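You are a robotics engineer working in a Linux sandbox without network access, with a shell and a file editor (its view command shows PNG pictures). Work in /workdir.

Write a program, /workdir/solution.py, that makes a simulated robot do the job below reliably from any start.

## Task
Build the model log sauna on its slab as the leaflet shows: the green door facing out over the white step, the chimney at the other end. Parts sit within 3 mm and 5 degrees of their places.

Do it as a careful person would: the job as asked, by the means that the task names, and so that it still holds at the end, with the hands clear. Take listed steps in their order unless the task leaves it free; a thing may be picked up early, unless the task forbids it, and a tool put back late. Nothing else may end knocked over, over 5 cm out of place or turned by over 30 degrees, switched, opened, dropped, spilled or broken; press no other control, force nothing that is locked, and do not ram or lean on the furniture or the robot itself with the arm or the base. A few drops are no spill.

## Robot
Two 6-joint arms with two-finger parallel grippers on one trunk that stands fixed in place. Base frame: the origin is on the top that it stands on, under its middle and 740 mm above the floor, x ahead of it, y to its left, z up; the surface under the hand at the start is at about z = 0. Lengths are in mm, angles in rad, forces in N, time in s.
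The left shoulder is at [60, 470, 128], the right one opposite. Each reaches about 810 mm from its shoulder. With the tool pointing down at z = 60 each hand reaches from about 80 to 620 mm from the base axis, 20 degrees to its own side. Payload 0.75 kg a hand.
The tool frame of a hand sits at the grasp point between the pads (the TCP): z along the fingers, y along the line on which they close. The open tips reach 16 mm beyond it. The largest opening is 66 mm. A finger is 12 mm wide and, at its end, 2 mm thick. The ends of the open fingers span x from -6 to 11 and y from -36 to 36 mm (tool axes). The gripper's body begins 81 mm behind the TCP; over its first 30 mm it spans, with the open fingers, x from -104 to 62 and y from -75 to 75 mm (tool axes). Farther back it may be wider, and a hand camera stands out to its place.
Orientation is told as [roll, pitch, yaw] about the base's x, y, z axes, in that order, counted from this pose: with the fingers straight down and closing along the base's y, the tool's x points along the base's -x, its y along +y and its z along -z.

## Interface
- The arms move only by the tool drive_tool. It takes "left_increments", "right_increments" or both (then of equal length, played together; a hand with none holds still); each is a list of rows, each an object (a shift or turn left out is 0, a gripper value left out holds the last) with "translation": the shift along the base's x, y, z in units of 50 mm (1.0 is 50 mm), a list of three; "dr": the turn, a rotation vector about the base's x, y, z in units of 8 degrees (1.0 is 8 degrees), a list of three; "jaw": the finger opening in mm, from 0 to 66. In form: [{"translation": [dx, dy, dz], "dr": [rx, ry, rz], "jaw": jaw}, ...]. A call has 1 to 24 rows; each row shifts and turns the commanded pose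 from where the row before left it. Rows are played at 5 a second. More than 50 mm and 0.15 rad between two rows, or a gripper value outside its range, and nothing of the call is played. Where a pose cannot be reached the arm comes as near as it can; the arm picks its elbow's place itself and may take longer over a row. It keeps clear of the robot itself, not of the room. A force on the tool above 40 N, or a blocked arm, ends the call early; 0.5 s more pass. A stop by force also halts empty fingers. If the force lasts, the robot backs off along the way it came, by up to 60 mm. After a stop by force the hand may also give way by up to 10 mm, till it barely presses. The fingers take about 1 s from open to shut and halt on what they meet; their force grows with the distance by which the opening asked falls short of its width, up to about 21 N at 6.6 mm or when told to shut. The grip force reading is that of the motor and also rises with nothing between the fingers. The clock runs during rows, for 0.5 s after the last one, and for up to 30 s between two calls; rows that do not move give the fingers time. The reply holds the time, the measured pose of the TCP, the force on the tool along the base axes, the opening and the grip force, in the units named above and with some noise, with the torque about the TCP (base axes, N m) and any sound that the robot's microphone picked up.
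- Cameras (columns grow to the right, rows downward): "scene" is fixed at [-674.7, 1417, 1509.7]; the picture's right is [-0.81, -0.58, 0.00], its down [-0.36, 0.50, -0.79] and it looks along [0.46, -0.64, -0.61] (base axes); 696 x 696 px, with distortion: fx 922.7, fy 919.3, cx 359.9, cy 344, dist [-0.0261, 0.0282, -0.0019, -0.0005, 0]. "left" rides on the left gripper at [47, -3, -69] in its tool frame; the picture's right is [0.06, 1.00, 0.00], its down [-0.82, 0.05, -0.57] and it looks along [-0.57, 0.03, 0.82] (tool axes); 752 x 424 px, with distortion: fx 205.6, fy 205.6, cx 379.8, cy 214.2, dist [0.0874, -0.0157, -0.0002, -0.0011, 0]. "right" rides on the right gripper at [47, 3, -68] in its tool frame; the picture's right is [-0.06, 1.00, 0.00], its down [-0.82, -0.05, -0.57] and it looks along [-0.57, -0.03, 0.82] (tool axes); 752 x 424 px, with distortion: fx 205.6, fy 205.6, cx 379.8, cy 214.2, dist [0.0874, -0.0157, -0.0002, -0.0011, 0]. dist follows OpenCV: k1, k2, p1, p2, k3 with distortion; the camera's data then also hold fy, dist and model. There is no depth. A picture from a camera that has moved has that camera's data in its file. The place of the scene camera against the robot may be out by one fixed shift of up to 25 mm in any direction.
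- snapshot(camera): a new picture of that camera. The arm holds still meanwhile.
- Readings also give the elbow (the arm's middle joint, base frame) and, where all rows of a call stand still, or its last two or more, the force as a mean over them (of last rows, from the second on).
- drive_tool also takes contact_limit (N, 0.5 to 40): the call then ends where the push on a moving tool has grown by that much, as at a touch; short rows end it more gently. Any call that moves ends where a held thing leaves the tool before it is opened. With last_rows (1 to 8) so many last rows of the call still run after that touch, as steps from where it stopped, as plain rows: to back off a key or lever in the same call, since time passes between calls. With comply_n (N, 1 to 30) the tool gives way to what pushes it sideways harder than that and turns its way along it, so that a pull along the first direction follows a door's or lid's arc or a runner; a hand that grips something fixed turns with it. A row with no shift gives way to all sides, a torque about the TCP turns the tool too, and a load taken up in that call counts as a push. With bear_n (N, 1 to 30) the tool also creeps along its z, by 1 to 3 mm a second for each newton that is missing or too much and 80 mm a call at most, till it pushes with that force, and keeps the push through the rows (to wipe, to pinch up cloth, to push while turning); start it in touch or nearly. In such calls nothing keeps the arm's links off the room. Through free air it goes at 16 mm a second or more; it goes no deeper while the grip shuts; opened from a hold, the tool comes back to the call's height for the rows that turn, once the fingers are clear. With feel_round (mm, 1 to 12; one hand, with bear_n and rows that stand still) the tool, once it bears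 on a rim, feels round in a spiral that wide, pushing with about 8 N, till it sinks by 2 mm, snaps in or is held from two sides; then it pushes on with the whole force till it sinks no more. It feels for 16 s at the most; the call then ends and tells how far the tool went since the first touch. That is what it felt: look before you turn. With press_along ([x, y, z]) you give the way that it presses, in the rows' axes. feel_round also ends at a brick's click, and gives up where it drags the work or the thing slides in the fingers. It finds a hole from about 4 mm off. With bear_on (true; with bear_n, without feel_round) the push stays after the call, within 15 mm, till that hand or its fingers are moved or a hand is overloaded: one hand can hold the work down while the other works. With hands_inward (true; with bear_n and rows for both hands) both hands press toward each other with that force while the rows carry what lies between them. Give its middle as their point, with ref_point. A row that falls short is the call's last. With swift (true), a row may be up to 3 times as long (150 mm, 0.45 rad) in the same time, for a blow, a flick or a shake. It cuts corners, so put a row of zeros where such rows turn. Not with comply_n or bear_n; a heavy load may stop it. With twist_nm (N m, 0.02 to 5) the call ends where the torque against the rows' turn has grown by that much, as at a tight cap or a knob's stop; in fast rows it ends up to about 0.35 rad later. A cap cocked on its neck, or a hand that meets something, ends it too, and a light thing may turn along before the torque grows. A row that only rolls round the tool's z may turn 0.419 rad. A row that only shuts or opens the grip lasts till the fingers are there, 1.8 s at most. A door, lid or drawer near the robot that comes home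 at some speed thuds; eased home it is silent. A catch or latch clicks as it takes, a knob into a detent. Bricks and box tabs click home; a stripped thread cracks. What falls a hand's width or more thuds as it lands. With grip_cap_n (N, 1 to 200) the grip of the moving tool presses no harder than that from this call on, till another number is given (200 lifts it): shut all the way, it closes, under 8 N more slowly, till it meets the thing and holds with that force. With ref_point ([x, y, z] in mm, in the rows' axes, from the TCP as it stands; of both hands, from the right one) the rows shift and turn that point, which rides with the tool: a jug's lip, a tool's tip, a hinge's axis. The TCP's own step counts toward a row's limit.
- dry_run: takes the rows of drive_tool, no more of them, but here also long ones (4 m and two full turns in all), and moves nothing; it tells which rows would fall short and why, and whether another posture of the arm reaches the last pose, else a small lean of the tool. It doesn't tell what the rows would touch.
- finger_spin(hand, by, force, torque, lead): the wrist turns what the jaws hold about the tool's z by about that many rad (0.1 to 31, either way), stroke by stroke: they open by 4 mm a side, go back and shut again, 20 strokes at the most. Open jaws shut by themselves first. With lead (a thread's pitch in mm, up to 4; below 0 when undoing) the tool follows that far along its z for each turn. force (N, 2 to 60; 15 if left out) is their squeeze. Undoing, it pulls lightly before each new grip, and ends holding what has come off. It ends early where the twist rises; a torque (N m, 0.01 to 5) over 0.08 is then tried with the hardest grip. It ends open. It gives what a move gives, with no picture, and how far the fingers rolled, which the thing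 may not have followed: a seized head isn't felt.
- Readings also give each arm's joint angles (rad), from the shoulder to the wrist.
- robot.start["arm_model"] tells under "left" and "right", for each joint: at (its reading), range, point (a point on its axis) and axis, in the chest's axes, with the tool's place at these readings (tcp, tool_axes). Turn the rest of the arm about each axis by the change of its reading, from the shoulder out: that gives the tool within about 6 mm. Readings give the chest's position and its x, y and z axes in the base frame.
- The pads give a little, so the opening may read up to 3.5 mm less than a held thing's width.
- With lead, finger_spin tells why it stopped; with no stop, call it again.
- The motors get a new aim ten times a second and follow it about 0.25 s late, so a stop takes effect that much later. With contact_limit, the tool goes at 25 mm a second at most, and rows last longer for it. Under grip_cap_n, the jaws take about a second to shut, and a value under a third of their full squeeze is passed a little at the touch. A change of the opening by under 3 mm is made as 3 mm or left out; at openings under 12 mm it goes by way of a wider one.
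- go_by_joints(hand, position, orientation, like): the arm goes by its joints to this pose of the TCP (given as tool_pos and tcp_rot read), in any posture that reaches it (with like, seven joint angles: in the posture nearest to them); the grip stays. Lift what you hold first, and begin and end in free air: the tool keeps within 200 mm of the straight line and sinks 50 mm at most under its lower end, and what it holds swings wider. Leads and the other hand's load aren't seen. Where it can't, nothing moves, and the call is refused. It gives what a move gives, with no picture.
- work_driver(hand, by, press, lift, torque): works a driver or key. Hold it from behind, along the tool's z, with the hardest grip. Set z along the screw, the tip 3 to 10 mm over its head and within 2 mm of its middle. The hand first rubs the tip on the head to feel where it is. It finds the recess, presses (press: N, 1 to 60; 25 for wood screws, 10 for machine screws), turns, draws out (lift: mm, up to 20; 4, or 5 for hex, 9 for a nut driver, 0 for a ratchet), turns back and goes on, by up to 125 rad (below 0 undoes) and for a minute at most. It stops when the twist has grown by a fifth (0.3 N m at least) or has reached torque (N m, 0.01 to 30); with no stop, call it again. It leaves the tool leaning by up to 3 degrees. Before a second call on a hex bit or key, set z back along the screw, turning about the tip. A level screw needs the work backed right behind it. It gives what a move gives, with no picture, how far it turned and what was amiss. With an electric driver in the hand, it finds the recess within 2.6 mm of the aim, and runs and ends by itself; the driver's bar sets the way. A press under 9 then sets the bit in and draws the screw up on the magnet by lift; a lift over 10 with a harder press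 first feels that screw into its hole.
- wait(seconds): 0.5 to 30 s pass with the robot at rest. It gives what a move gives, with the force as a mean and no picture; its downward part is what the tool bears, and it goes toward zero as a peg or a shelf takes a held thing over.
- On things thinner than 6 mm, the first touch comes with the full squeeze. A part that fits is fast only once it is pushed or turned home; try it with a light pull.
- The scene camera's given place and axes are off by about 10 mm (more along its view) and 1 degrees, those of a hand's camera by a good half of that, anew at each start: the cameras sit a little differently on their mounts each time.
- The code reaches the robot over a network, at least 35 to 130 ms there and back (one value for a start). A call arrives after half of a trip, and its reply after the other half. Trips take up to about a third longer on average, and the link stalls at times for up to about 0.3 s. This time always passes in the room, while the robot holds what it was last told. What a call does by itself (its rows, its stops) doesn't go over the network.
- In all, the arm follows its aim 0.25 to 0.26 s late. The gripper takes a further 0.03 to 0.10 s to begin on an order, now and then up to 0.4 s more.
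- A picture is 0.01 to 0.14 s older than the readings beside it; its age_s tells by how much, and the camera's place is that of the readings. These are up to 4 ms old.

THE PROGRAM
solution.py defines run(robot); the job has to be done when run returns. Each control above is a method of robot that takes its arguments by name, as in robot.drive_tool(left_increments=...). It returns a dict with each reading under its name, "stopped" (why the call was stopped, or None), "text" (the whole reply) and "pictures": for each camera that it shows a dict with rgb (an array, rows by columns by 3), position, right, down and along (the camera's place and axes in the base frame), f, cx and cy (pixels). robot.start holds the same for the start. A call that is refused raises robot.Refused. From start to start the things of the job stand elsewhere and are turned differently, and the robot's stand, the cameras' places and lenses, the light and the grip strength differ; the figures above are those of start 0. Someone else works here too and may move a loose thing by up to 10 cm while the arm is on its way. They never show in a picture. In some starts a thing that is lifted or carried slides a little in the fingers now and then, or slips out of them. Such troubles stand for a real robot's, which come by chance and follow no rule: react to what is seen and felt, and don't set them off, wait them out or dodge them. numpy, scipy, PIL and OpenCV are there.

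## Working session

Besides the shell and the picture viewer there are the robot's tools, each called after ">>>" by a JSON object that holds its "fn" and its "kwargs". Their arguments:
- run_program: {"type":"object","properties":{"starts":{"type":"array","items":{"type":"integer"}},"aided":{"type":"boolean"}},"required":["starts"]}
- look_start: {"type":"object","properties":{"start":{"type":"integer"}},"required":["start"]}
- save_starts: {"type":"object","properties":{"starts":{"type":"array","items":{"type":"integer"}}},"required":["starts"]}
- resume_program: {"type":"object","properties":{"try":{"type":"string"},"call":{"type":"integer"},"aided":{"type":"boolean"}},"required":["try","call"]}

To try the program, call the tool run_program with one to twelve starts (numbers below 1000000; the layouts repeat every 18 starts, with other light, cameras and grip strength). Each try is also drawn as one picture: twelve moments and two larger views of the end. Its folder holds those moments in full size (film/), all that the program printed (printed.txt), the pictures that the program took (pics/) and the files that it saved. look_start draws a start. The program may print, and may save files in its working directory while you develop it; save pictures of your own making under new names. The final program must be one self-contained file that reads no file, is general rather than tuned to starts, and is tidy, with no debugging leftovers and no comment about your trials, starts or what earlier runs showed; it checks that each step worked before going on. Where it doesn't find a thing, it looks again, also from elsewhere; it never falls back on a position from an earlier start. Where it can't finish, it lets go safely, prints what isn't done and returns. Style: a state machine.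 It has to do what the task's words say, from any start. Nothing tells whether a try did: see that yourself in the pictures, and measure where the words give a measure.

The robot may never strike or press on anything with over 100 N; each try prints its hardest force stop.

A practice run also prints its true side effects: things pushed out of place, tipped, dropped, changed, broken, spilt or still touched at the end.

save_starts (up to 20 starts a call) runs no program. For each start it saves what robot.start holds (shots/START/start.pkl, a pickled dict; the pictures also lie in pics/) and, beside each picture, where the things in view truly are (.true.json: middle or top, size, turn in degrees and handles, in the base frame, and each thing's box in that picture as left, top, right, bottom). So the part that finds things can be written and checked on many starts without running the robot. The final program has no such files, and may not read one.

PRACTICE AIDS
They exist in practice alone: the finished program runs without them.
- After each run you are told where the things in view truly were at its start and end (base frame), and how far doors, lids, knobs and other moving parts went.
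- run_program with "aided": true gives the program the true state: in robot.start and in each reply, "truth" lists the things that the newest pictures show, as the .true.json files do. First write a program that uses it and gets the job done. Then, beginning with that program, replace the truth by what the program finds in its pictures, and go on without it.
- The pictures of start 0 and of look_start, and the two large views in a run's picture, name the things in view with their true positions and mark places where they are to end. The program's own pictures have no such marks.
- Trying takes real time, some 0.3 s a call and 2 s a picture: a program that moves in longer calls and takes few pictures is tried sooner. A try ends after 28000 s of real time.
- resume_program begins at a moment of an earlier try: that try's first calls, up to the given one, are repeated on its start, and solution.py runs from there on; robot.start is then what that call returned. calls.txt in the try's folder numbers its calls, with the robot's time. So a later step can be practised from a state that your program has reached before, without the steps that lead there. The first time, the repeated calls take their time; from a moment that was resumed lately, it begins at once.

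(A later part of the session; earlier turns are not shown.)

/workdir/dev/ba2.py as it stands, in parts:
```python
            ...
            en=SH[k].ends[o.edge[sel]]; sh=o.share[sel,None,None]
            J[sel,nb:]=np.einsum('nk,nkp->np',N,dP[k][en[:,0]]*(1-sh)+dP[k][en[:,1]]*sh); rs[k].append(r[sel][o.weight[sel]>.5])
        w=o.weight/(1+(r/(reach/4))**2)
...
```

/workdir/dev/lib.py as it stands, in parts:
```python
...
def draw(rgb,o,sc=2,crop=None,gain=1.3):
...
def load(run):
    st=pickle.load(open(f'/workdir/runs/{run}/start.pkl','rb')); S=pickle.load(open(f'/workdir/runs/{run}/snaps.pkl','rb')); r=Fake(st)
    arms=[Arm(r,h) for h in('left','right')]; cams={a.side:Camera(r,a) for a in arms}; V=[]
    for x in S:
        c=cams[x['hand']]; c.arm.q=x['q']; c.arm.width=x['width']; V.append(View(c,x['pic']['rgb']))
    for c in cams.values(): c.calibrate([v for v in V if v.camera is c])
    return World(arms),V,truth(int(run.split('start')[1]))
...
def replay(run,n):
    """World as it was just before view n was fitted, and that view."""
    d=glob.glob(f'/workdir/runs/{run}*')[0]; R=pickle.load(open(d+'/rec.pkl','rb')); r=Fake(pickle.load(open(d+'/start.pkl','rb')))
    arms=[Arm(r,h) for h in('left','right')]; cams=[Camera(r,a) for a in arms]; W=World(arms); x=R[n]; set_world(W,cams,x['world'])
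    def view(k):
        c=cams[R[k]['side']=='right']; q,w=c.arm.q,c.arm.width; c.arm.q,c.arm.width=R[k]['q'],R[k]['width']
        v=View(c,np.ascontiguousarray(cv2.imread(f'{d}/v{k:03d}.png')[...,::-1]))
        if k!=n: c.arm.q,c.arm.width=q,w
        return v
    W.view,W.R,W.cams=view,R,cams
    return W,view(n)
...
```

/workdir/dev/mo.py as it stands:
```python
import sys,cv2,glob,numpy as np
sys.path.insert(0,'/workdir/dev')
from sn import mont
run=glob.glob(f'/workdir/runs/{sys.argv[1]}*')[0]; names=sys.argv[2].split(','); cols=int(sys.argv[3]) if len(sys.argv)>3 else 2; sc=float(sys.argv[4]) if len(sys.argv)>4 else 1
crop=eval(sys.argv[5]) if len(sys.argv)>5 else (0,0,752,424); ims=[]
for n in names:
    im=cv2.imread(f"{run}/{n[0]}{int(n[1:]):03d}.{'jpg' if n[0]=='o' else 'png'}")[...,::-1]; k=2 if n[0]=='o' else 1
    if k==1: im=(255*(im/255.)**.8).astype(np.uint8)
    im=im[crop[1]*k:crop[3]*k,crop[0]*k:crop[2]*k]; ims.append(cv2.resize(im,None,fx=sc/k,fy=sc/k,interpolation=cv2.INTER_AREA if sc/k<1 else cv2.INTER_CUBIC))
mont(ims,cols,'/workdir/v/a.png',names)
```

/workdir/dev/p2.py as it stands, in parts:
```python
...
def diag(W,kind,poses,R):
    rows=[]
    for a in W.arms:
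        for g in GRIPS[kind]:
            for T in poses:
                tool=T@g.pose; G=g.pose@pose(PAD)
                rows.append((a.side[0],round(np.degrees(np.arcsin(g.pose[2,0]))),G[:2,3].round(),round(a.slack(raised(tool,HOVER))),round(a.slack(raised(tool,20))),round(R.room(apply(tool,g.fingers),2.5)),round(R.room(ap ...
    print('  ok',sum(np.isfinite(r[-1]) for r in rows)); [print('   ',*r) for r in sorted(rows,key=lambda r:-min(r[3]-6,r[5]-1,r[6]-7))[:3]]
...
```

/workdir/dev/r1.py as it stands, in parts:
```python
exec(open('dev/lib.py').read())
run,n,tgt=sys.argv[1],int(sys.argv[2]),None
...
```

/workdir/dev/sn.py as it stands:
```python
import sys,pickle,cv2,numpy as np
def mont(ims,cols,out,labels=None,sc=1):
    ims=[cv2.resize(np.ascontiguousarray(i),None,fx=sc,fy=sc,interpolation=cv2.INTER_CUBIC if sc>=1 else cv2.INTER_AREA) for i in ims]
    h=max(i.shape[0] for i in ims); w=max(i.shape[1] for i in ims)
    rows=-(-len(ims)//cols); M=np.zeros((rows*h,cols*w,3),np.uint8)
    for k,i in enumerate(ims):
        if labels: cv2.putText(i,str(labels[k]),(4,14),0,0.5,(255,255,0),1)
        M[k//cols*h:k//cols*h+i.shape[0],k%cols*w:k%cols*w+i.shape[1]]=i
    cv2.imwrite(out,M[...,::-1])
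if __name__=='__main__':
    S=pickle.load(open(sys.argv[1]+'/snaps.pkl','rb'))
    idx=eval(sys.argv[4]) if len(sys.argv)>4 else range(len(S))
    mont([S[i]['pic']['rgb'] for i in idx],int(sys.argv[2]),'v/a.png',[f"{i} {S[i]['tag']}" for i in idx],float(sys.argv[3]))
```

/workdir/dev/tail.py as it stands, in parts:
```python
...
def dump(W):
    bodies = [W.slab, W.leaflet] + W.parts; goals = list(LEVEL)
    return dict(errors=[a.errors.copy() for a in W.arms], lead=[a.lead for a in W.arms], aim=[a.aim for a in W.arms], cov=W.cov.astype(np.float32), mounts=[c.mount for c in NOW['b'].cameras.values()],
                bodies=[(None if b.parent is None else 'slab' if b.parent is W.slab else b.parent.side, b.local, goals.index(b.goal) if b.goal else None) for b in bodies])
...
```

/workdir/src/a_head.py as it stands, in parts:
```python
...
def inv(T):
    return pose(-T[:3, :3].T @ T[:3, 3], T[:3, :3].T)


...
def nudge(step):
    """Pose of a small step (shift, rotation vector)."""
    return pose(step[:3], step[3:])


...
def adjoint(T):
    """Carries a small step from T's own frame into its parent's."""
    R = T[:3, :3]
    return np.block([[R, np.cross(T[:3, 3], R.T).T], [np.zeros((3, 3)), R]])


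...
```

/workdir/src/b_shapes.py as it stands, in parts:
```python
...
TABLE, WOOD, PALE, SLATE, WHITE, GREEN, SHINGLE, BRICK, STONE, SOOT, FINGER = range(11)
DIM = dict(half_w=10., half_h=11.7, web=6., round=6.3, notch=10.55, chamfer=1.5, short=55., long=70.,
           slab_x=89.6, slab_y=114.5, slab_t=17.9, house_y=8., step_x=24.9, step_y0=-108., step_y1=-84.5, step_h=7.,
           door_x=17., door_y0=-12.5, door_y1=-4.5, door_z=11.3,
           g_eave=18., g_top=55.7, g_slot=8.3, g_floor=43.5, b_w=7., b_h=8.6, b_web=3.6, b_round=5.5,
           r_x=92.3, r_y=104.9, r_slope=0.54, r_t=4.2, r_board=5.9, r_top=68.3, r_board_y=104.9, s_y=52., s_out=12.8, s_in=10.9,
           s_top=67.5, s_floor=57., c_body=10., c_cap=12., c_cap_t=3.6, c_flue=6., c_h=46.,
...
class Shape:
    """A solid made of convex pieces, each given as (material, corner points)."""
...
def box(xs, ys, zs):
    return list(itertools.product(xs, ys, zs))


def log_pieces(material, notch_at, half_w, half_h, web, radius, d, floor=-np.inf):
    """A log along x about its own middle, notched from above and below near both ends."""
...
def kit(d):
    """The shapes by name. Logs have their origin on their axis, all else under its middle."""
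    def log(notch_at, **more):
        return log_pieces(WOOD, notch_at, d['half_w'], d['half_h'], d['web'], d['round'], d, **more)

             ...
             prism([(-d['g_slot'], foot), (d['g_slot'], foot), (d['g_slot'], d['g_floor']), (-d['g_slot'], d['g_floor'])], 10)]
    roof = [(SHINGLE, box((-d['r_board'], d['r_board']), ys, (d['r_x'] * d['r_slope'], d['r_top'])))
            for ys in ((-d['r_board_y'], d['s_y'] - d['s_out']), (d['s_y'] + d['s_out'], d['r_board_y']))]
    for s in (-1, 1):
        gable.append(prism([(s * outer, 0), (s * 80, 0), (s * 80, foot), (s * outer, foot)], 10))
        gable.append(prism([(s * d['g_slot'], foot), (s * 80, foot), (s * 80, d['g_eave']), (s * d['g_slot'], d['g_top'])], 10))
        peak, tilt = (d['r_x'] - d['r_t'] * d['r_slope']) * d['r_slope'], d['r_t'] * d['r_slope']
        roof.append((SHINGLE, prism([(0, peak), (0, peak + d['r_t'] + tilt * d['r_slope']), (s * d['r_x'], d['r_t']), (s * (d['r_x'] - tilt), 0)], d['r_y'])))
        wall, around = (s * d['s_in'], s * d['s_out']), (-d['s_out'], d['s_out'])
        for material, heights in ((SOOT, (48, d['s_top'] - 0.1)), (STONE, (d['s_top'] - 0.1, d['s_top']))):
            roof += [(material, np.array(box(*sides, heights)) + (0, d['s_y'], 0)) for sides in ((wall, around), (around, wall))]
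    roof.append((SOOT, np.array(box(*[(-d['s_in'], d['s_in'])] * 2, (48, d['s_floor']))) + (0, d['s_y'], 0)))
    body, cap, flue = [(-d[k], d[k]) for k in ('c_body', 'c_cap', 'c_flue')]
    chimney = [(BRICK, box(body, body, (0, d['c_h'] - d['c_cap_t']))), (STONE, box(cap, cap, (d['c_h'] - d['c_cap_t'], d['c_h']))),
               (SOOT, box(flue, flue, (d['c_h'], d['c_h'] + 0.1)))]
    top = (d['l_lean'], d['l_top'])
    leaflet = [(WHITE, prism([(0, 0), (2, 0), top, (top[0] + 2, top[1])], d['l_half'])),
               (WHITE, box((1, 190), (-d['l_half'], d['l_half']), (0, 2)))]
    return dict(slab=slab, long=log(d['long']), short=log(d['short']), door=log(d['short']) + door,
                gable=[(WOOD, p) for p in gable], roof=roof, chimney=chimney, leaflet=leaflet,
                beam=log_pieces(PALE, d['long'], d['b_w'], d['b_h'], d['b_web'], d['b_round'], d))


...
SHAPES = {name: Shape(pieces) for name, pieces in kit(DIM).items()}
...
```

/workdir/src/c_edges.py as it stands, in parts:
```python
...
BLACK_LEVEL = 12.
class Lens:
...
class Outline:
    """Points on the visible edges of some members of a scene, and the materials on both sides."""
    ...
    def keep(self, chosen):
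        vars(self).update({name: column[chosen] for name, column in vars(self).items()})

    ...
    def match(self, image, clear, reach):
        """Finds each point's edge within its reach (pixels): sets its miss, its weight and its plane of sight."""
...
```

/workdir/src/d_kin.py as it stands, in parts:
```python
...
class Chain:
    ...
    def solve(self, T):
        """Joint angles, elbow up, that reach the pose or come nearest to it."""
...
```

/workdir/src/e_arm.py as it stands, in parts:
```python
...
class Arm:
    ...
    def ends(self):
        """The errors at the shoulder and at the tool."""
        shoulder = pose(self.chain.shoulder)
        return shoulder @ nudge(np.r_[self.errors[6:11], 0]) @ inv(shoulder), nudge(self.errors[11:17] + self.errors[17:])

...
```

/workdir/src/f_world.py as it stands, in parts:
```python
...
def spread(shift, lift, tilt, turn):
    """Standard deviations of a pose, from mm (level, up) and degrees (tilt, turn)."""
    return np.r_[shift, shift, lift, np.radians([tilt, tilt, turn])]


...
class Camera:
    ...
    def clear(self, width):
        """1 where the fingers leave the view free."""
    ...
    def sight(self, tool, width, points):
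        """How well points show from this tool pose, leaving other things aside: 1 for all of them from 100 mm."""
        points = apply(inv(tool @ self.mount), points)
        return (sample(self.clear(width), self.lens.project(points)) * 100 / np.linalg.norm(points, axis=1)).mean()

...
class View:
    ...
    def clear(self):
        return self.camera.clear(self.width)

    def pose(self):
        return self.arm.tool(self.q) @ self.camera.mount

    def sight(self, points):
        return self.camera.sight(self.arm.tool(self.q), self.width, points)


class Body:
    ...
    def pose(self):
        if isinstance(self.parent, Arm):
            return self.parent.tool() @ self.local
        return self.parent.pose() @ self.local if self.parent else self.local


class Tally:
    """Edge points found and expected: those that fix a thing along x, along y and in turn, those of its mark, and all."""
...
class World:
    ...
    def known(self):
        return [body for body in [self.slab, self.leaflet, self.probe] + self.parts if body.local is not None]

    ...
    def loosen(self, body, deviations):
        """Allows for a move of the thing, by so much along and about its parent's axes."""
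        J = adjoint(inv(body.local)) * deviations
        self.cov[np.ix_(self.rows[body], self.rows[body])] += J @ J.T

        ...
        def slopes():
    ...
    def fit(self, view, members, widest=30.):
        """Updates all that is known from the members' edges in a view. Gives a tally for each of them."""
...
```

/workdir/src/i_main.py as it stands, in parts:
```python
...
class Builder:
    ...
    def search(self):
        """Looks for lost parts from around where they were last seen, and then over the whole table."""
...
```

>>> {"fn": "run_program", "kwargs": {"starts": [0]}}

```text
start 0: the program ran to its end; ended at 216 s after 99 calls; force stops 0; side effects: model roof is still touched; picture: runs/015_start0/film.png
truly, at the start (base frame, mm): slate slab middle [308.0, 8.0, 15.0], turned -90.0 degrees; long log middle [339.0, 133.0, 12.0], turned 1.0 degrees; long log middle [375.0, -120.0, 12.0], turned 6.0 degrees; door log middle [249.0, 363.0, 12.0], turned 6.0 degrees; short log middle [235.0, -362.0, 12.0], turned 37.0 degrees; long log middle [249.0, 196.0, 12.0], turned 12.0 degrees; long log middle [300.0, -189.0, 12.0], turned -8.0 degrees; door log middle [359.0, 375.0, 12.0], turned -90.0 degrees; short log middle [364.0, -402.0, 12.0], turned -81.0 degrees; long log middle [310.0, 261.0, 12.0], turned 0.0 degrees; long log middle [275.0, -250.0, 12.0], turned 5.0 degrees; gable middle [416.0, 371.0, 28.0], turned -103.0 degrees; gable middle [539.0, -430.0, 28.0], turned 158.0 degrees; ridge beam middle [470.0, 241.0, 9.0], turned -92.0 degrees; model roof middle [592.0, -254.0, 34.0], turned -93.0 degrees; model chimney middle [478.0, 63.0, 23.0], turned 79.0 degrees
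truly, at the end (base frame, mm): slate slab middle [308.0, 8.0, 15.0], turned -90.0 degrees; long log middle [339.0, 133.0, 12.0], turned 1.0 degrees; long log middle [375.0, -120.0, 12.0], turned 6.0 degrees; door log middle [249.0, 363.0, 12.0], turned 6.0 degrees; short log middle [235.0, -362.0, 12.0], turned 37.0 degrees; long log middle [249.0, 196.0, 12.0], turned 12.0 degrees; long log middle [300.0, -189.0, 12.0], turned -8.0 degrees; door log middle [359.0, 375.0, 12.0], turned -90.0 degrees; short log middle [364.0, -402.0, 12.0], turned -81.0 degrees; long log middle [310.0, 261.0, 12.0], turned 0.0 degrees; long log middle [275.0, -250.0, 12.0], turned 5.0 degrees; gable middle [416.0, 371.0, 28.0], turned -103.0 degrees; gable middle [539.0, -430.0, 28.0], turned 158.0 degrees; ridge beam middle [470.0, 241.0, 9.0], turned -92.0 degrees; model roof middle [296.0, -68.0, 253.0], turned 45.0 degrees; model chimney middle [478.0, 63.0, 23.0], turned 79.0 degrees
real 387 cpu 79 sim 216 calls 99 pics 25
```

```bash
cd /workdir; grep -E "RAW|NOTE|STOP" runs/015_start0/log.txt | sed -E 's/right_[a-z_ ]+: (\[[^]]*\]|[-0-9.]+) \| //g; s/chest[^|]*\|//g; s/left_(contact_force|moment|gripper_width|finger_force|elbow|mean force)[^|]*\|//g' | cut -c1-700; python dev/mo.py 015_start0 v22,v23,v24 1 1.5 "(0,0,752,260)"
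```

```text
[  94  209.9] RAW t: 209.9 | left_tool_pos: [219.0, 465.5, 259.3] | left_tcp_rot: [-0.042, 0.06, -0.065] |      left_joint angles: [-0.017, -0.614, 0.0, 2.014, 0.038, 1.805, -0.073] |   chest axes: [[1.0, 0.0, 0.0], [0.0, 1.0, 0.0], [0.0, 0.0, 1.0]] ['stopped', 'text', 't', 'left_tool_pos', 'left_tcp_rot', 'left_contact_force', 'left_mean force', 'left_moment', 'left_gripper_width', 'left_finger_force', 'left_joint angles', 'left_elbow', 'right_tool_pos', 'right_tcp_rot', 'right_contact_force', 'right_mean force', 'right_moment', 'right_gripper_width', 'right_finger_force', 'right_joint angles', 'right_elbow', 'chest position', 'chest axes', 'pictures']
[  95  211.1] NOTE left hand out of reach, approached as far as the arm can: row 3 (row 3: joint 5 at its end (1 is at the shoulder); short by 14.0 mm and 0.0 rad)
[  95  211.1] RAW t: 211.1 | left_tool_pos: [219.8, 466.2, 383.3] | left_tcp_rot: [-0.038, 0.054, -0.056] |     left_joint angles: [-0.019, -0.469, 0.0, 1.477, 0.042, 2.19, -0.051] |  left hand out of reach, approached as far as the arm can: row 3 (row 3: joint 5 at its end (1 is at the shoulder); short by 14.0 mm and 0.0 rad) | left joints allow a turn about the tool's z of: [2.967, -2.967] |  chest axes: [[1.0, 0.0, 0.0], [0.0, 1.0, 0.0], [0.0, 0.0, 1.0]] ['stopped', 'text', 't', 'left_tool_pos', 'left_tcp_rot', 'left_contact_force', 'left_moment', 'left_gripper_width', 'left_finger_force', 'left_joint angles', 'left_elbow', 'left hand out of reach, approached as far as the arm can', 'righ
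[  96  212.1] RAW t: 212.1 | left_tool_pos: [220.0, 466.1, 383.9] | left_tcp_rot: [-0.038, 0.054, -0.056] |      left_joint angles: [-0.019, -0.468, 0.0, 1.473, 0.042, 2.194, -0.051] |   chest axes: [[1.0, 0.0, 0.0], [0.0, 1.0, 0.0], [0.0, 0.0, 1.0]] ['stopped', 'text', 't', 'left_tool_pos', 'left_tcp_rot', 'left_contact_force', 'left_mean force', 'left_moment', 'left_gripper_width', 'left_finger_force', 'left_joint angles', 'left_elbow', 'right_tool_pos', 'right_tcp_rot', 'right_contact_force', 'right_mean force', 'right_moment', 'right_gripper_width', 'right_finger_force', 'right_joint angles', 'right_elbow', 'chest position', 'chest axes', 'pictures']
[  97  213.1] RAW t: 213.1 | left_tool_pos: [219.8, 466.4, 295.5] | left_tcp_rot: [-0.04, 0.051, -0.054] |     left_joint angles: [-0.023, -0.592, 0.0, 1.876, 0.038, 1.909, -0.066] |  left joints allow a turn about the tool's z of: [2.967, -3.142] |  chest axes: [[1.0, 0.0, 0.0], [0.0, 1.0, 0.0], [0.0, 0.0, 1.0]] ['stopped', 'text', 't', 'left_tool_pos', 'left_tcp_rot', 'left_contact_force', 'left_moment', 'left_gripper_width', 'left_finger_force', 'left_joint angles', 'left_elbow', 'right_tool_pos', 'right_tcp_rot', 'right_contact_force', 'right_moment', 'right_gripper_width', 'right_finger_force', 'right_joint angles', 'right_elbow', "left joints allow a turn about the tool's z of", 'chest
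[  98  215.1] NOTE left hand out of reach, approached as far as the arm can: row 7 (row 7: joint 5 at its end (1 is at the shoulder); short by 4.0 mm and 0.0 rad)
[  98  215.1] RAW t: 215.1 | left_tool_pos: [533.7, 468.4, 285.2] | left_tcp_rot: [-0.042, 0.068, -0.053] |     left_joint angles: [-0.012, 0.668, 0.0, 0.349, 0.045, 2.196, -0.038] |  left hand out of reach, approached as far as the arm can: row 7 (row 7: joint 5 at its end (1 is at the shoulder); short by 4.0 mm and 0.0 rad) | left joints allow a turn about the tool's z of: [2.967, -2.967] |  chest axes: [[1.0, 0.0, 0.0], [0.0, 1.0, 0.0], [0.0, 0.0, 1.0]] ['stopped', 'text', 't', 'left_tool_pos', 'left_tcp_rot', 'left_contact_force', 'left_moment', 'left_gripper_width', 'left_finger_force', 'left_joint angles', 'left_elbow', 'left hand out of reach, approached as far as the arm can', 'right
[  99  216.3] RAW t: 216.3 | left_tool_pos: [447.6, 467.0, 286.9] | left_tcp_rot: [-0.04, 0.051, -0.049] |     left_joint angles: [-0.01, 0.161, 0.0, 1.169, 0.038, 1.866, -0.049] |  left joints allow a turn about the tool's z of: [2.967, -2.967] |  chest axes: [[1.0, 0.0, 0.0], [0.0, 1.0, 0.0], [0.0, 0.0, 1.0]] ['stopped', 'text', 't', 'left_tool_pos', 'left_tcp_rot', 'left_contact_force', 'left_moment', 'left_gripper_width', 'left_finger_force', 'left_joint angles', 'left_elbow', 'right_tool_pos', 'right_tcp_rot', 'right_contact_force', 'right_moment', 'right_gripper_width', 'right_finger_force', 'right_joint angles', 'right_elbow', "left joints allow a turn about the tool's z of", 'chest p
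```

View /workdir/v/a.png

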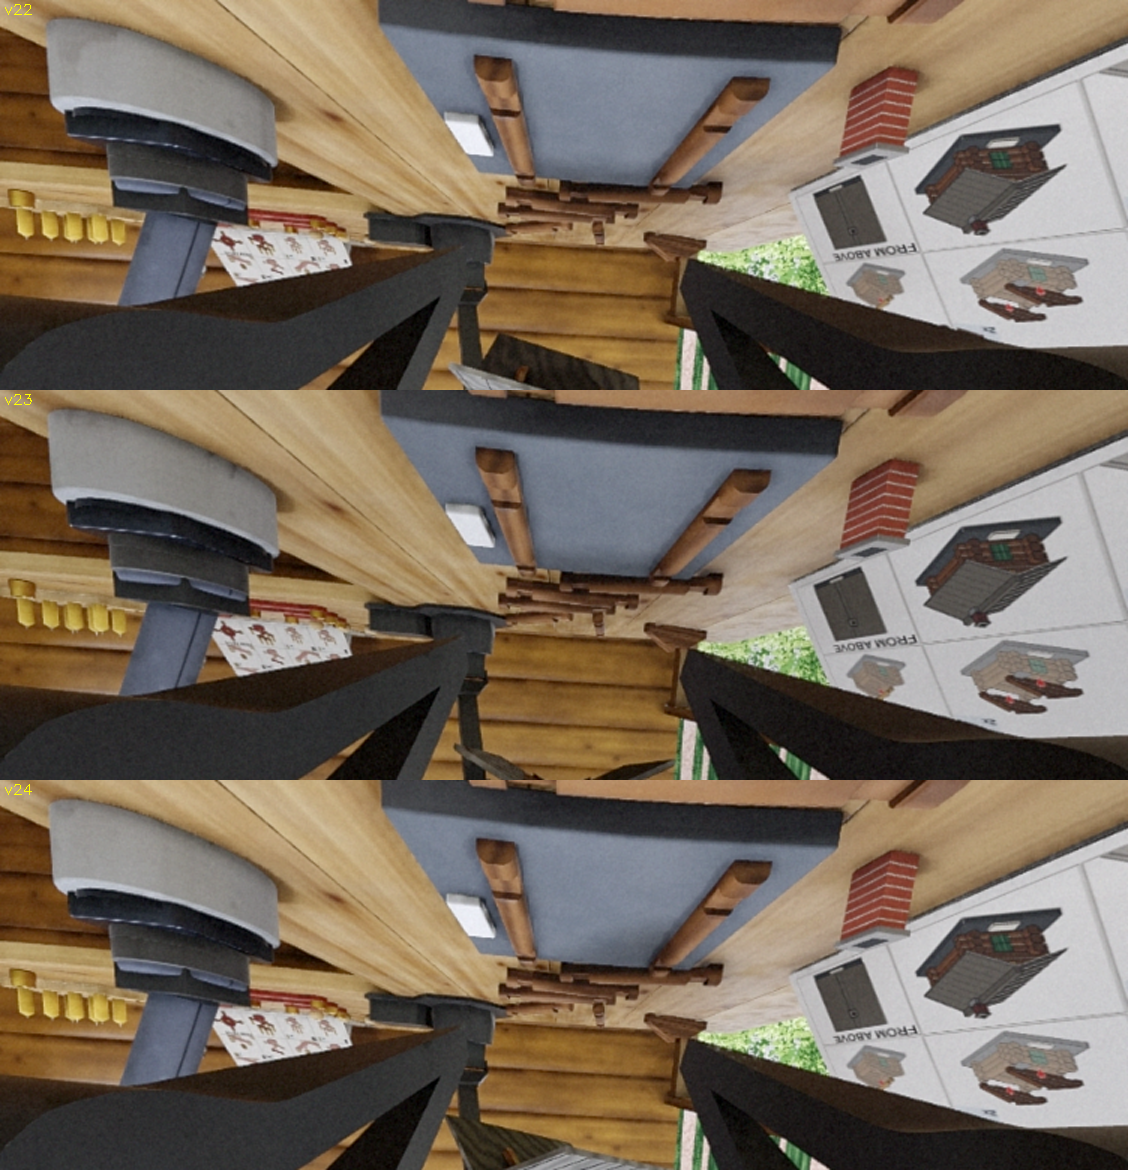

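```bash
cd /workdir; python - <<'E'
import cv2,numpy as np
ims=[cv2.resize((255*(cv2.imread(f'runs/015_start0/v{n:03d}.png')[205:365,270:480][::-1,::-1]/255.)**.5).astype(np.uint8),None,fx=2.6,fy=2.6,interpolation=cv2.INTER_CUBIC) for n in (22,23,24)]
cv2.imwrite('v/a.png',np.hstack(ims))
E
```

```text
(no output)
```

View /workdir/v/a.png

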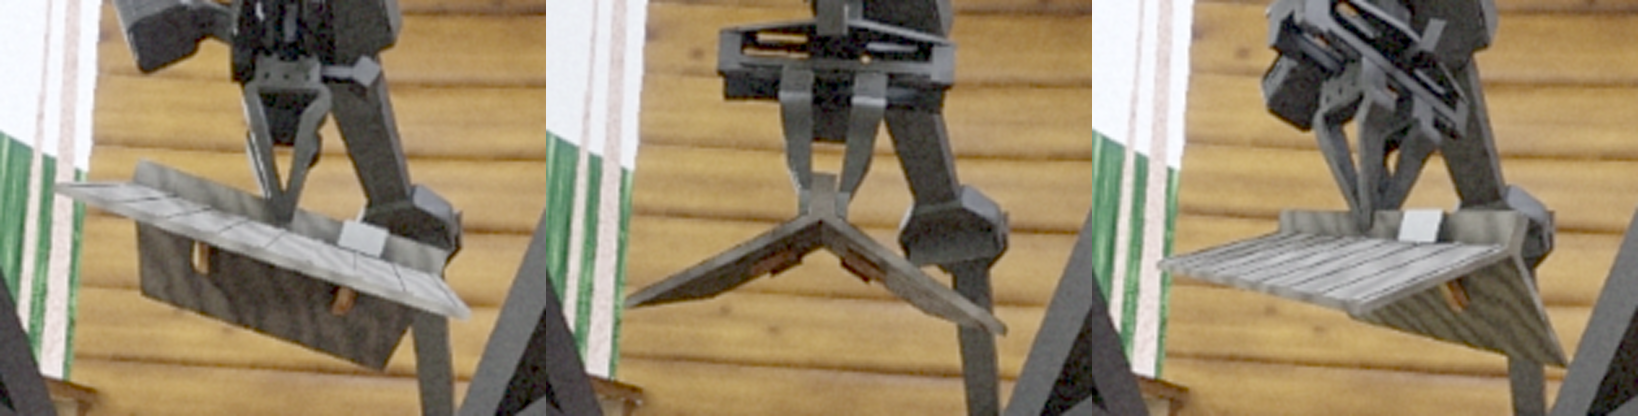

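```bash
cd /workdir; export OMP_NUM_THREADS=1 OPENBLAS_NUM_THREADS=1; cat > dev/ba3a.py <<'E'
# collects fitted scenes of close views
exec(open('dev/lib.py').read())
import re
out=[]
for run in sys.argv[1:]:
    d=glob.glob(f'/workdir/runs/{run}*')[0]; R=pickle.load(open(d+'/rec.pkl','rb')); log=open(d+'/log.txt').read()
    for n,x in enumerate(R):
        if x['state'] in('survey','search'): continue
        m=re.findall(rf'fit v{n} (.*) view',log)
        if not m: continue
        kinds=[k for k in('be12','ro13','ch14') if re.search(k+r':(0\.[4-9]|1\.)\d+/(\d\d\d|[4-9]\d)',m[0])]
        if not kinds: continue
        W,v=replay(run,n); mem=[W.slab if t.startswith('sl') else W.parts[int(t.split(':')[0][2:])] for t in m[0].split()]
        for b in mem:
            if b.parent is v.arm: W.loosen(b,np.r_[3,.5,3,np.radians([1,3,.7])])
            elif b.parent is None and b is not W.slab: W.loosen(b,spread(3,.1,.2,1.5))
        W.fit(v,mem); eye=inv(v.pose()); B=W.known()
        out.append(dict(run=run,n=n,state=x['state'],path=f'{d}/v{n:03d}.png',clear=v.clear()>0.5,lens=dict(f=v.lens.focal,c=v.lens.centre,dist=v.lens.dist),scene=[(b.kind,eye@b.pose()) for b in B],kinds=[dict(be='beam',ro='roof',ch='chimney')[k[:2]] for k in kinds],up=eye[:3,2]))
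    print(run,len(out),flush=True)
pickle.dump(out,open('dev/close.pkl','wb'))
E
time python dev/ba3a.py 014_start11 014_start6 014_start14 014_start16
```

```text
014_start11 17
014_start6 35
014_start14 54
014_start16 104
real	2m17.484s
user	2m15.064s
sys	0m1.316s
```

```bash
cd /workdir; export OMP_NUM_THREADS=1 OPENBLAS_NUM_THREADS=1; python - <<'E'
import re
s=open('src/b_shapes.py').read()
s=s.replace("s_out=12.8, s_in=10.9,","s_out=14., s_lip=12.2, s_in=10.7, s_lead=2., r_round=.8,")
s=s.replace("b_round=5.5,","b_round=5.5, b_notch=10.55, b_chamfer=1.5,")
s=s.replace("""beam=log_pieces(PALE, d['long'], d['b_w'], d['b_h'], d['b_web'], d['b_round'], d))""","""beam=log_pieces(PALE, d['long'], d['b_w'], d['b_h'], d['b_web'], d['b_round'], dict(notch=d['b_notch'], chamfer=d['b_chamfer'])))""")
old=s[s.index("        wall, around = "):s.index("    roof.append((SOOT, np.array(box(*[(-d['s_in']")]
new="""        for order in (1, -1):
            def ring(*corners):
                return [(*((s * half, side * half)[::order] + np.array([0, d['s_y']])), z) for half, z in corners for side in (-1, 1)]
            rim = [(d['s_out'], 48), (d['s_out'], d['s_top']), (d['s_lip'], d['s_top']), (d['s_in'], d['s_top'] - d['s_lead']), (d['s_in'] + .1, 48)]
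            roof.append((STONE, ring(*rim)))
            roof.append((SOOT, ring((d['s_in'] - .1, 48), (d['s_in'] + .1, 48), (d['s_in'] - .05, d['s_top'] - d['s_lead'] - .1), (d['s_in'] + .1, d['s_top'] - d['s_lead'] - .1))))
"""
s=s.replace(old,new)
open('src/b_shapes.py','w').write(s)
E
cat > dev/ba3.py <<'E'
exec(open('dev/lib.py').read())
kind=sys.argv[1]; free=sys.argv[2].split(','); sched=eval(sys.argv[3]); D=dict(DIM,**eval(sys.argv[4])) if len(sys.argv)>4 else dict(DIM)
V=[x for x in pickle.load(open('dev/close.pkl','rb')) if kind in x['kinds']]
V=[x for x in V if not(x['run']=='014_start16' and x['n']>106 and x['n']%4)]
L={}
for x in V:
    x['rgb']=cv2.imread(x['path'])[...,::-1].astype(np.float32)+BLACK_LEVEL; l=x['lens']; key=(x['run'],l['f'][0],l['c'][0])
    if key not in L: L[key]=Lens(dict(f=l['f'][0],fy=l['f'][1],cx=l['c'][0],cy=l['c'][1],dist=l['dist'],rgb=x['rgb']))
    x['L']=L[key]; x['clear']=x['clear'].astype(np.float32); x['j']=[k for k,_ in x['scene']].index(kind); x['step']=np.zeros(6)
def pts(d): return np.vstack([p for _,p in kit(d)[kind]]).astype(float)
n=len(free)
for reach in sched:
    S=dict(SHAPES); S[kind]=Shape(kit(D)[kind]); base=pts(D); dP=np.stack([(pts({**D,nm:D[nm]+.01})-base)/.01 for nm in free],-1) if free!=[''] else None
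    H=np.eye(n)*3.; g=np.zeros(n); keep=[]; rs=[]; sc=[]
    for x in V:
        T=x['scene'][x['j']][1]@nudge(x['step']); scene=[(S[k],T if i==x['j'] else X) for i,(k,X) in enumerate(x['scene'])]
        o=Outline(x['L'],x['clear'],scene,[x['j']],5); o.match(x['rgb'],x['clear'],reach); x['o']=o
        r=o.miss; Jc=o.slopes()@adjoint(T); N=o.sight@T[:3,:3]; en=S[kind].ends[o.edge]; sh=o.share[:,None,None]
        J=np.einsum('nk,nkp->np',N,dP[en[:,0]]*(1-sh)+dP[en[:,1]]*sh)
        w=o.weight/(1+(r/(reach/4))**2)
        Pr=np.diag(6/np.r_[2,2,.5 if x['state']=='approach' else 2,.02,.02,.02]**2)
        Hc=Jc.T@(Jc*w[:,None])+Pr; Hx=Jc.T@(J*w[:,None]); gc=Jc.T@(w*r)+Pr@x['step']; Hi=np.linalg.inv(Hc)
        H+=J.T@(J*w[:,None])-Hx.T@Hi@Hx; g+=J.T@(w*r)-Hx.T@Hi@gc; keep.append((Hi,Hx,gc)); rs.append(r[o.weight>.5*o.worth])
        c=np.c_[o.weight*(abs(r)<2),o.worth]; sc.append(Tally(np.c_[Jc[:,[0,1,5]]**2,np.ones((len(r),2))].T@c).score)
    dx=-np.linalg.solve(H,g)*1.2
    for x,(Hi,Hx,gc) in zip(V,keep): x['step']=x['step']-Hi@(1.2*gc+Hx@dx)
    for a,nm in enumerate(free): D[nm]+=dx[a]
    print(reach,round(float(np.median(abs(np.concatenate(rs)))),2),np.round(np.mean(sc),2),{k:round(float(D[k]),2) for k in free},flush=True)
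print(np.sqrt(6*np.diag(np.linalg.inv(H))))
print(' '.join(f"{x['run'][9:]}/{x['n']}:{s:.2f}" for x,s in zip(V,sc)))
print('mean step by state',{s:np.mean([x['step'] for x in V if x['state']==s],0)[:3] for s in {x['state'] for x in V}})
pickle.dump([(x['run'],x['n'],x['path'],x['o']) for x in V],open('dev/ba3.pkl','wb'))
E
python dev/ba3.py roof s_out,s_lip,s_in,s_lead,s_top,s_y,r_board,r_top,r_board_y,s_floor,r_slope "[5,5,4,4,3,3,3,3,2.5,2.5]"; python dev/ba3.py beam b_w,b_web,b_round,b_notch,b_chamfer "[5,5,4,4,3,3,3,3,2.5,2.5]";python dev/ba3.py chimney c_body,c_cap,c_cap_t,c_flue "[5,4,3,3,2.5,2.5]"
```

```text
5 0.72 0.64 {'s_out': 13.61, 's_lip': 12.29, 's_in': 10.71, 's_lead': 1.09, 's_top': 67.82, 's_y': 50.9, 'r_board': 5.81, 'r_top': 68.4, 'r_board_y': 104.41, 's_floor': 57.0, 'r_slope': 0.53}
5 0.44 0.66 {'s_out': 13.55, 's_lip': 10.44, 's_in': 10.65, 's_lead': 0.71, 's_top': 67.31, 's_y': 51.07, 'r_board': 5.79, 'r_top': 68.49, 'r_board_y': 104.21, 's_floor': 57.0, 'r_slope': 0.53}
4 0.33 0.74 {'s_out': 13.49, 's_lip': 10.36, 's_in': 10.42, 's_lead': 1.04, 's_top': 66.86, 's_y': 51.21, 'r_board': 5.78, 'r_top': 68.4, 'r_board_y': 104.12, 's_floor': 57.0, 'r_slope': 0.53}
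4 0.26 0.75 {'s_out': 13.5, 's_lip': 10.26, 's_in': 10.31, 's_lead': 1.12, 's_top': 66.71, 's_y': 51.19, 'r_board': 5.77, 'r_top': 68.5, 'r_board_y': 103.99, 's_floor': 57.0, 'r_slope': 0.53}
3 0.23 0.8 {'s_out': 13.51, 's_lip': 10.2, 's_in': 10.29, 's_lead': 1.1, 's_top': 66.69, 's_y': 51.22, 'r_board': 5.79, 'r_top': 68.38, 'r_board_y': 104.08, 's_floor': 57.0, 'r_slope': 0.53}
3 0.21 0.81 {'s_out': 13.51, 's_lip': 10.16, 's_in': 10.26, 's_lead': 1.47, 's_top': 66.73, 's_y': 51.2, 'r_board': 5.79, 'r_top': 68.32, 'r_board_y': 104.16, 's_floor': 57.0, 'r_slope': 0.53}
3 0.2 0.8 {'s_out': 13.5, 's_lip': 10.13, 's_in': 10.59, 's_lead': 1.47, 's_top': 66.76, 's_y': 51.19, 'r_board': 5.79, 'r_top': 68.26, 'r_board_y': 104.23, 's_floor': 57.0, 'r_slope': 0.53}
3 0.2 0.8 {'s_out': 13.5, 's_lip': 10.12, 's_in': 10.8, 's_lead': 1.47, 's_top': 66.79, 's_y': 51.18, 'r_board': 5.8, 'r_top': 68.19, 'r_board_y': 104.37, 's_floor': 57.0, 'r_slope': 0.53}
2.5 0.2 0.8 {'s_out': 13.49, 's_lip': 10.1, 's_in': 11.05, 's_lead': 1.47, 's_top': 66.84, 's_y': 51.22, 'r_board': 5.8, 'r_top': 68.15, 'r_board_y': 104.4, 's_floor': 57.0, 'r_slope': 0.53}
2.5 0.2 0.8 {'s_out': 13.48, 's_lip': 10.09, 's_in': 11.32, 's_lead': 1.47, 's_top': 66.87, 's_y': 51.23, 'r_board': 5.8, 'r_top': 68.1, 'r_board_y': 104.46, 's_floor': 57.0, 'r_slope': 0.53}
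[0.07 0.06 1.32 1.41 0.38 0.33 0.05 0.36 0.55 1.41 0.  ]
11/90:0.93 11/91:0.85 11/92:0.88 11/93:0.85 11/94:0.83 11/95:0.63 11/98:0.82 11/99:0.81 11/100:0.80 6/100:0.81 6/101:0.81 6/102:0.86 6/103:0.87 14/96:0.86 14/97:0.67 14/98:0.68 14/99:0.63 14/100:0.63 14/101:0.62 16/66:0.54 16/92:0.85 16/93:0.77 16/94:0.71 16/96:0.86 16/97:0.82 16/98:0.79 16/99:0.83 16/100:0.83 16/101:0.83 16/102:0.83 16/103:0.87 16/104:0.87 16/105:0.81 16/106:0.85 16/108:0.90 16/112:0.73 16/116:0.80 16/120:0.82 16/124:0.87 16/128:0.87 16/132:0.75
mean step by state {'lift': array([-0.01,  0.58,  0.06]), 'approach': array([0.02, 0.75, 0.09]), 'verify': array([0.06, 0.34, 0.53]), 'align': array([0.05, 0.54, 0.14])}
5 0.48 0.66 {'b_w': 7.0, 'b_web': 3.33, 'b_round': 5.28, 'b_notch': 10.95, 'b_chamfer': 1.43}
5 0.45 0.67 {'b_w': 7.0, 'b_web': 3.27, 'b_round': 5.16, 'b_notch': 11.03, 'b_chamfer': 1.44}
4 0.45 0.67 {'b_w': 7.01, 'b_web': 3.28, 'b_round': 5.13, 'b_notch': 11.03, 'b_chamfer': 1.37}
4 0.42 0.67 {'b_w': 7.01, 'b_web': 3.28, 'b_round': 5.1, 'b_notch': 11.03, 'b_chamfer': 1.36}
3 0.39 0.67 {'b_w': 7.01, 'b_web': 3.32, 'b_round': 5.05, 'b_notch': 11.01, 'b_chamfer': 1.27}
3 0.36 0.67 {'b_w': 7.01, 'b_web': 3.36, 'b_round': 5.04, 'b_notch': 10.97, 'b_chamfer': 1.24}
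3 0.35 0.67 {'b_w': 7.02, 'b_web': 3.36, 'b_round': 5.04, 'b_notch': 10.98, 'b_chamfer': 1.19}
3 0.35 0.68 {'b_w': 7.02, 'b_web': 3.37, 'b_round': 5.02, 'b_notch': 10.96, 'b_chamfer': 1.21}
2.5 0.34 0.67 {'b_w': 7.02, 'b_web': 3.4, 'b_round': 5.01, 'b_notch': 10.95, 'b_chamfer': 1.18}
2.5 0.33 0.67 {'b_w': 7.01, 'b_web': 3.42, 'b_round': 4.98, 'b_notch': 10.92, 'b_chamfer': 1.2}
[0.04 0.31 0.27 0.34 0.67]
11/84:0.93 11/85:0.42 11/86:0.77 11/87:0.80 11/88:0.78 11/89:0.78 6/54:0.66 6/89:0.64 6/90:0.40 6/91:0.64 6/92:0.50 6/93:0.51 6/94:0.46 6/95:0.57 6/96:0.55 6/97:0.50 6/98:0.52 6/99:0.79 14/79:0.86 14/84:0.79 14/85:0.65 14/86:0.74 14/87:0.76 14/88:0.79 14/89:0.56 14/90:0.73 14/91:0.90 14/92:0.65 14/93:0.55 14/94:0.77 14/95:0.55 16/81:0.70 16/86:0.84 16/87:0.57 16/88:0.61 16/89:0.79 16/90:0.77 16/91:0.66
mean step by state {'align': array([-0.01,  0.  , -0.12]), 'approach': array([ 0.04,  0.  , -0.01]), 'lift': array([ 0.08,  0.12, -0.18]), 'verify': array([ 0.04, -0.02,  0.81])}
5 0.15 0.81 {'c_body': 9.88, 'c_cap': 11.93, 'c_cap_t': 3.72, 'c_flue': 5.99}
4 0.13 0.81 {'c_body': 9.86, 'c_cap': 11.94, 'c_cap_t': 3.75, 'c_flue': 5.99}
3 0.12 0.81 {'c_body': 9.85, 'c_cap': 11.94, 'c_cap_t': 3.78, 'c_flue': 6.0}
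3 0.12 0.8 {'c_body': 9.85, 'c_cap': 11.94, 'c_cap_t': 3.79, 'c_flue': 6.0}
2.5 0.12 0.81 {'c_body': 9.86, 'c_cap': 11.95, 'c_cap_t': 3.81, 'c_flue': 6.0}
2.5 0.12 0.81 {'c_body': 9.86, 'c_cap': 11.95, 'c_cap_t': 3.81, 'c_flue': 5.99}
[0.44 0.14 0.72 0.1 ]
11/96:1.00 11/97:1.00 11/98:0.57 11/99:0.63 11/100:0.58 6/25:0.93 6/29:0.94
mean step by state {'align': array([0.01, 0.03, 0.19]), 'lift': array([0.01, 0.  , 0.24]), 'approach': array([0.06, 0.05, 0.  ]), 'verify': array([ 0.03, -0.01, -0.4 ])}
```

```bash
cd /workdir; export OMP_NUM_THREADS=1 OPENBLAS_NUM_THREADS=1; cat > dev/ba3v.py <<'E'
exec(open('dev/lib.py').read())
V={f'{r[9:]}/{n}':(p,o) for r,n,p,o in pickle.load(open('dev/ba3.pkl','rb'))}
names=sys.argv[1].split(','); crop=eval(sys.argv[4]); ims=[]
for k in names:
    p,o=V[k]; o.weight=o.weight/o.worth*(abs(o.miss)<2); ims.append(draw(cv2.imread(p)[...,::-1],o,int(sys.argv[3]),crop))
mont(ims,int(sys.argv[2]),'/workdir/v/a.png',names)
E
python dev/ba3.py roof s_out,s_lip,s_top,s_y,r_board,r_top,r_board_y,r_slope "[3,3,2.5,2.5]" "dict(s_out=13.5,s_lip=12,s_in=10.5,s_lead=1.5,s_top=66.8,s_y=51.2,r_slope=.53,r_board=5.8)" | tail -5;  python dev/ba3v.py 11/90,11/95,14/97,14/99,16/94,16/66 3 2 "(240,0,520,330)"
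```

```text
2.5 0.22 0.7 {'s_out': 13.53, 's_lip': 11.49, 's_top': 66.61, 's_y': 51.15, 'r_board': 5.82, 'r_top': 67.85, 'r_board_y': 104.51, 'r_slope': 0.53}
2.5 0.25 0.7 {'s_out': 13.51, 's_lip': 11.69, 's_top': 66.71, 's_y': 51.13, 'r_board': 5.81, 'r_top': 67.95, 'r_board_y': 104.4, 'r_slope': 0.53}
[0.05 0.08 0.28 0.3  0.05 0.34 0.54 0.  ]
11/90:0.68 11/91:0.58 11/92:0.52 11/93:0.81 11/94:0.77 11/95:0.50 11/98:0.82 11/99:0.80 11/100:0.80 6/100:0.78 6/101:0.84 6/102:0.89 6/103:0.86 14/96:0.88 14/97:0.51 14/98:0.50 14/99:0.60 14/100:0.45 14/101:0.49 16/66:0.58 16/92:0.84 16/93:0.79 16/94:0.72 16/96:0.86 16/97:0.77 16/98:0.66 16/99:0.88 16/100:0.89 16/101:0.47 16/102:0.49 16/103:0.85 16/104:0.85 16/105:0.85 16/106:0.86 16/108:0.83 16/112:0.56 16/116:0.45 16/120:0.51 16/124:0.80 16/128:0.83 16/132:0.50
mean step by state {'align': array([0.04, 0.4 , 0.14]), 'approach': array([0.01, 0.64, 0.07]), 'verify': array([0.06, 0.48, 0.5 ]), 'lift': array([-0.01,  0.57,  0.06])}
```

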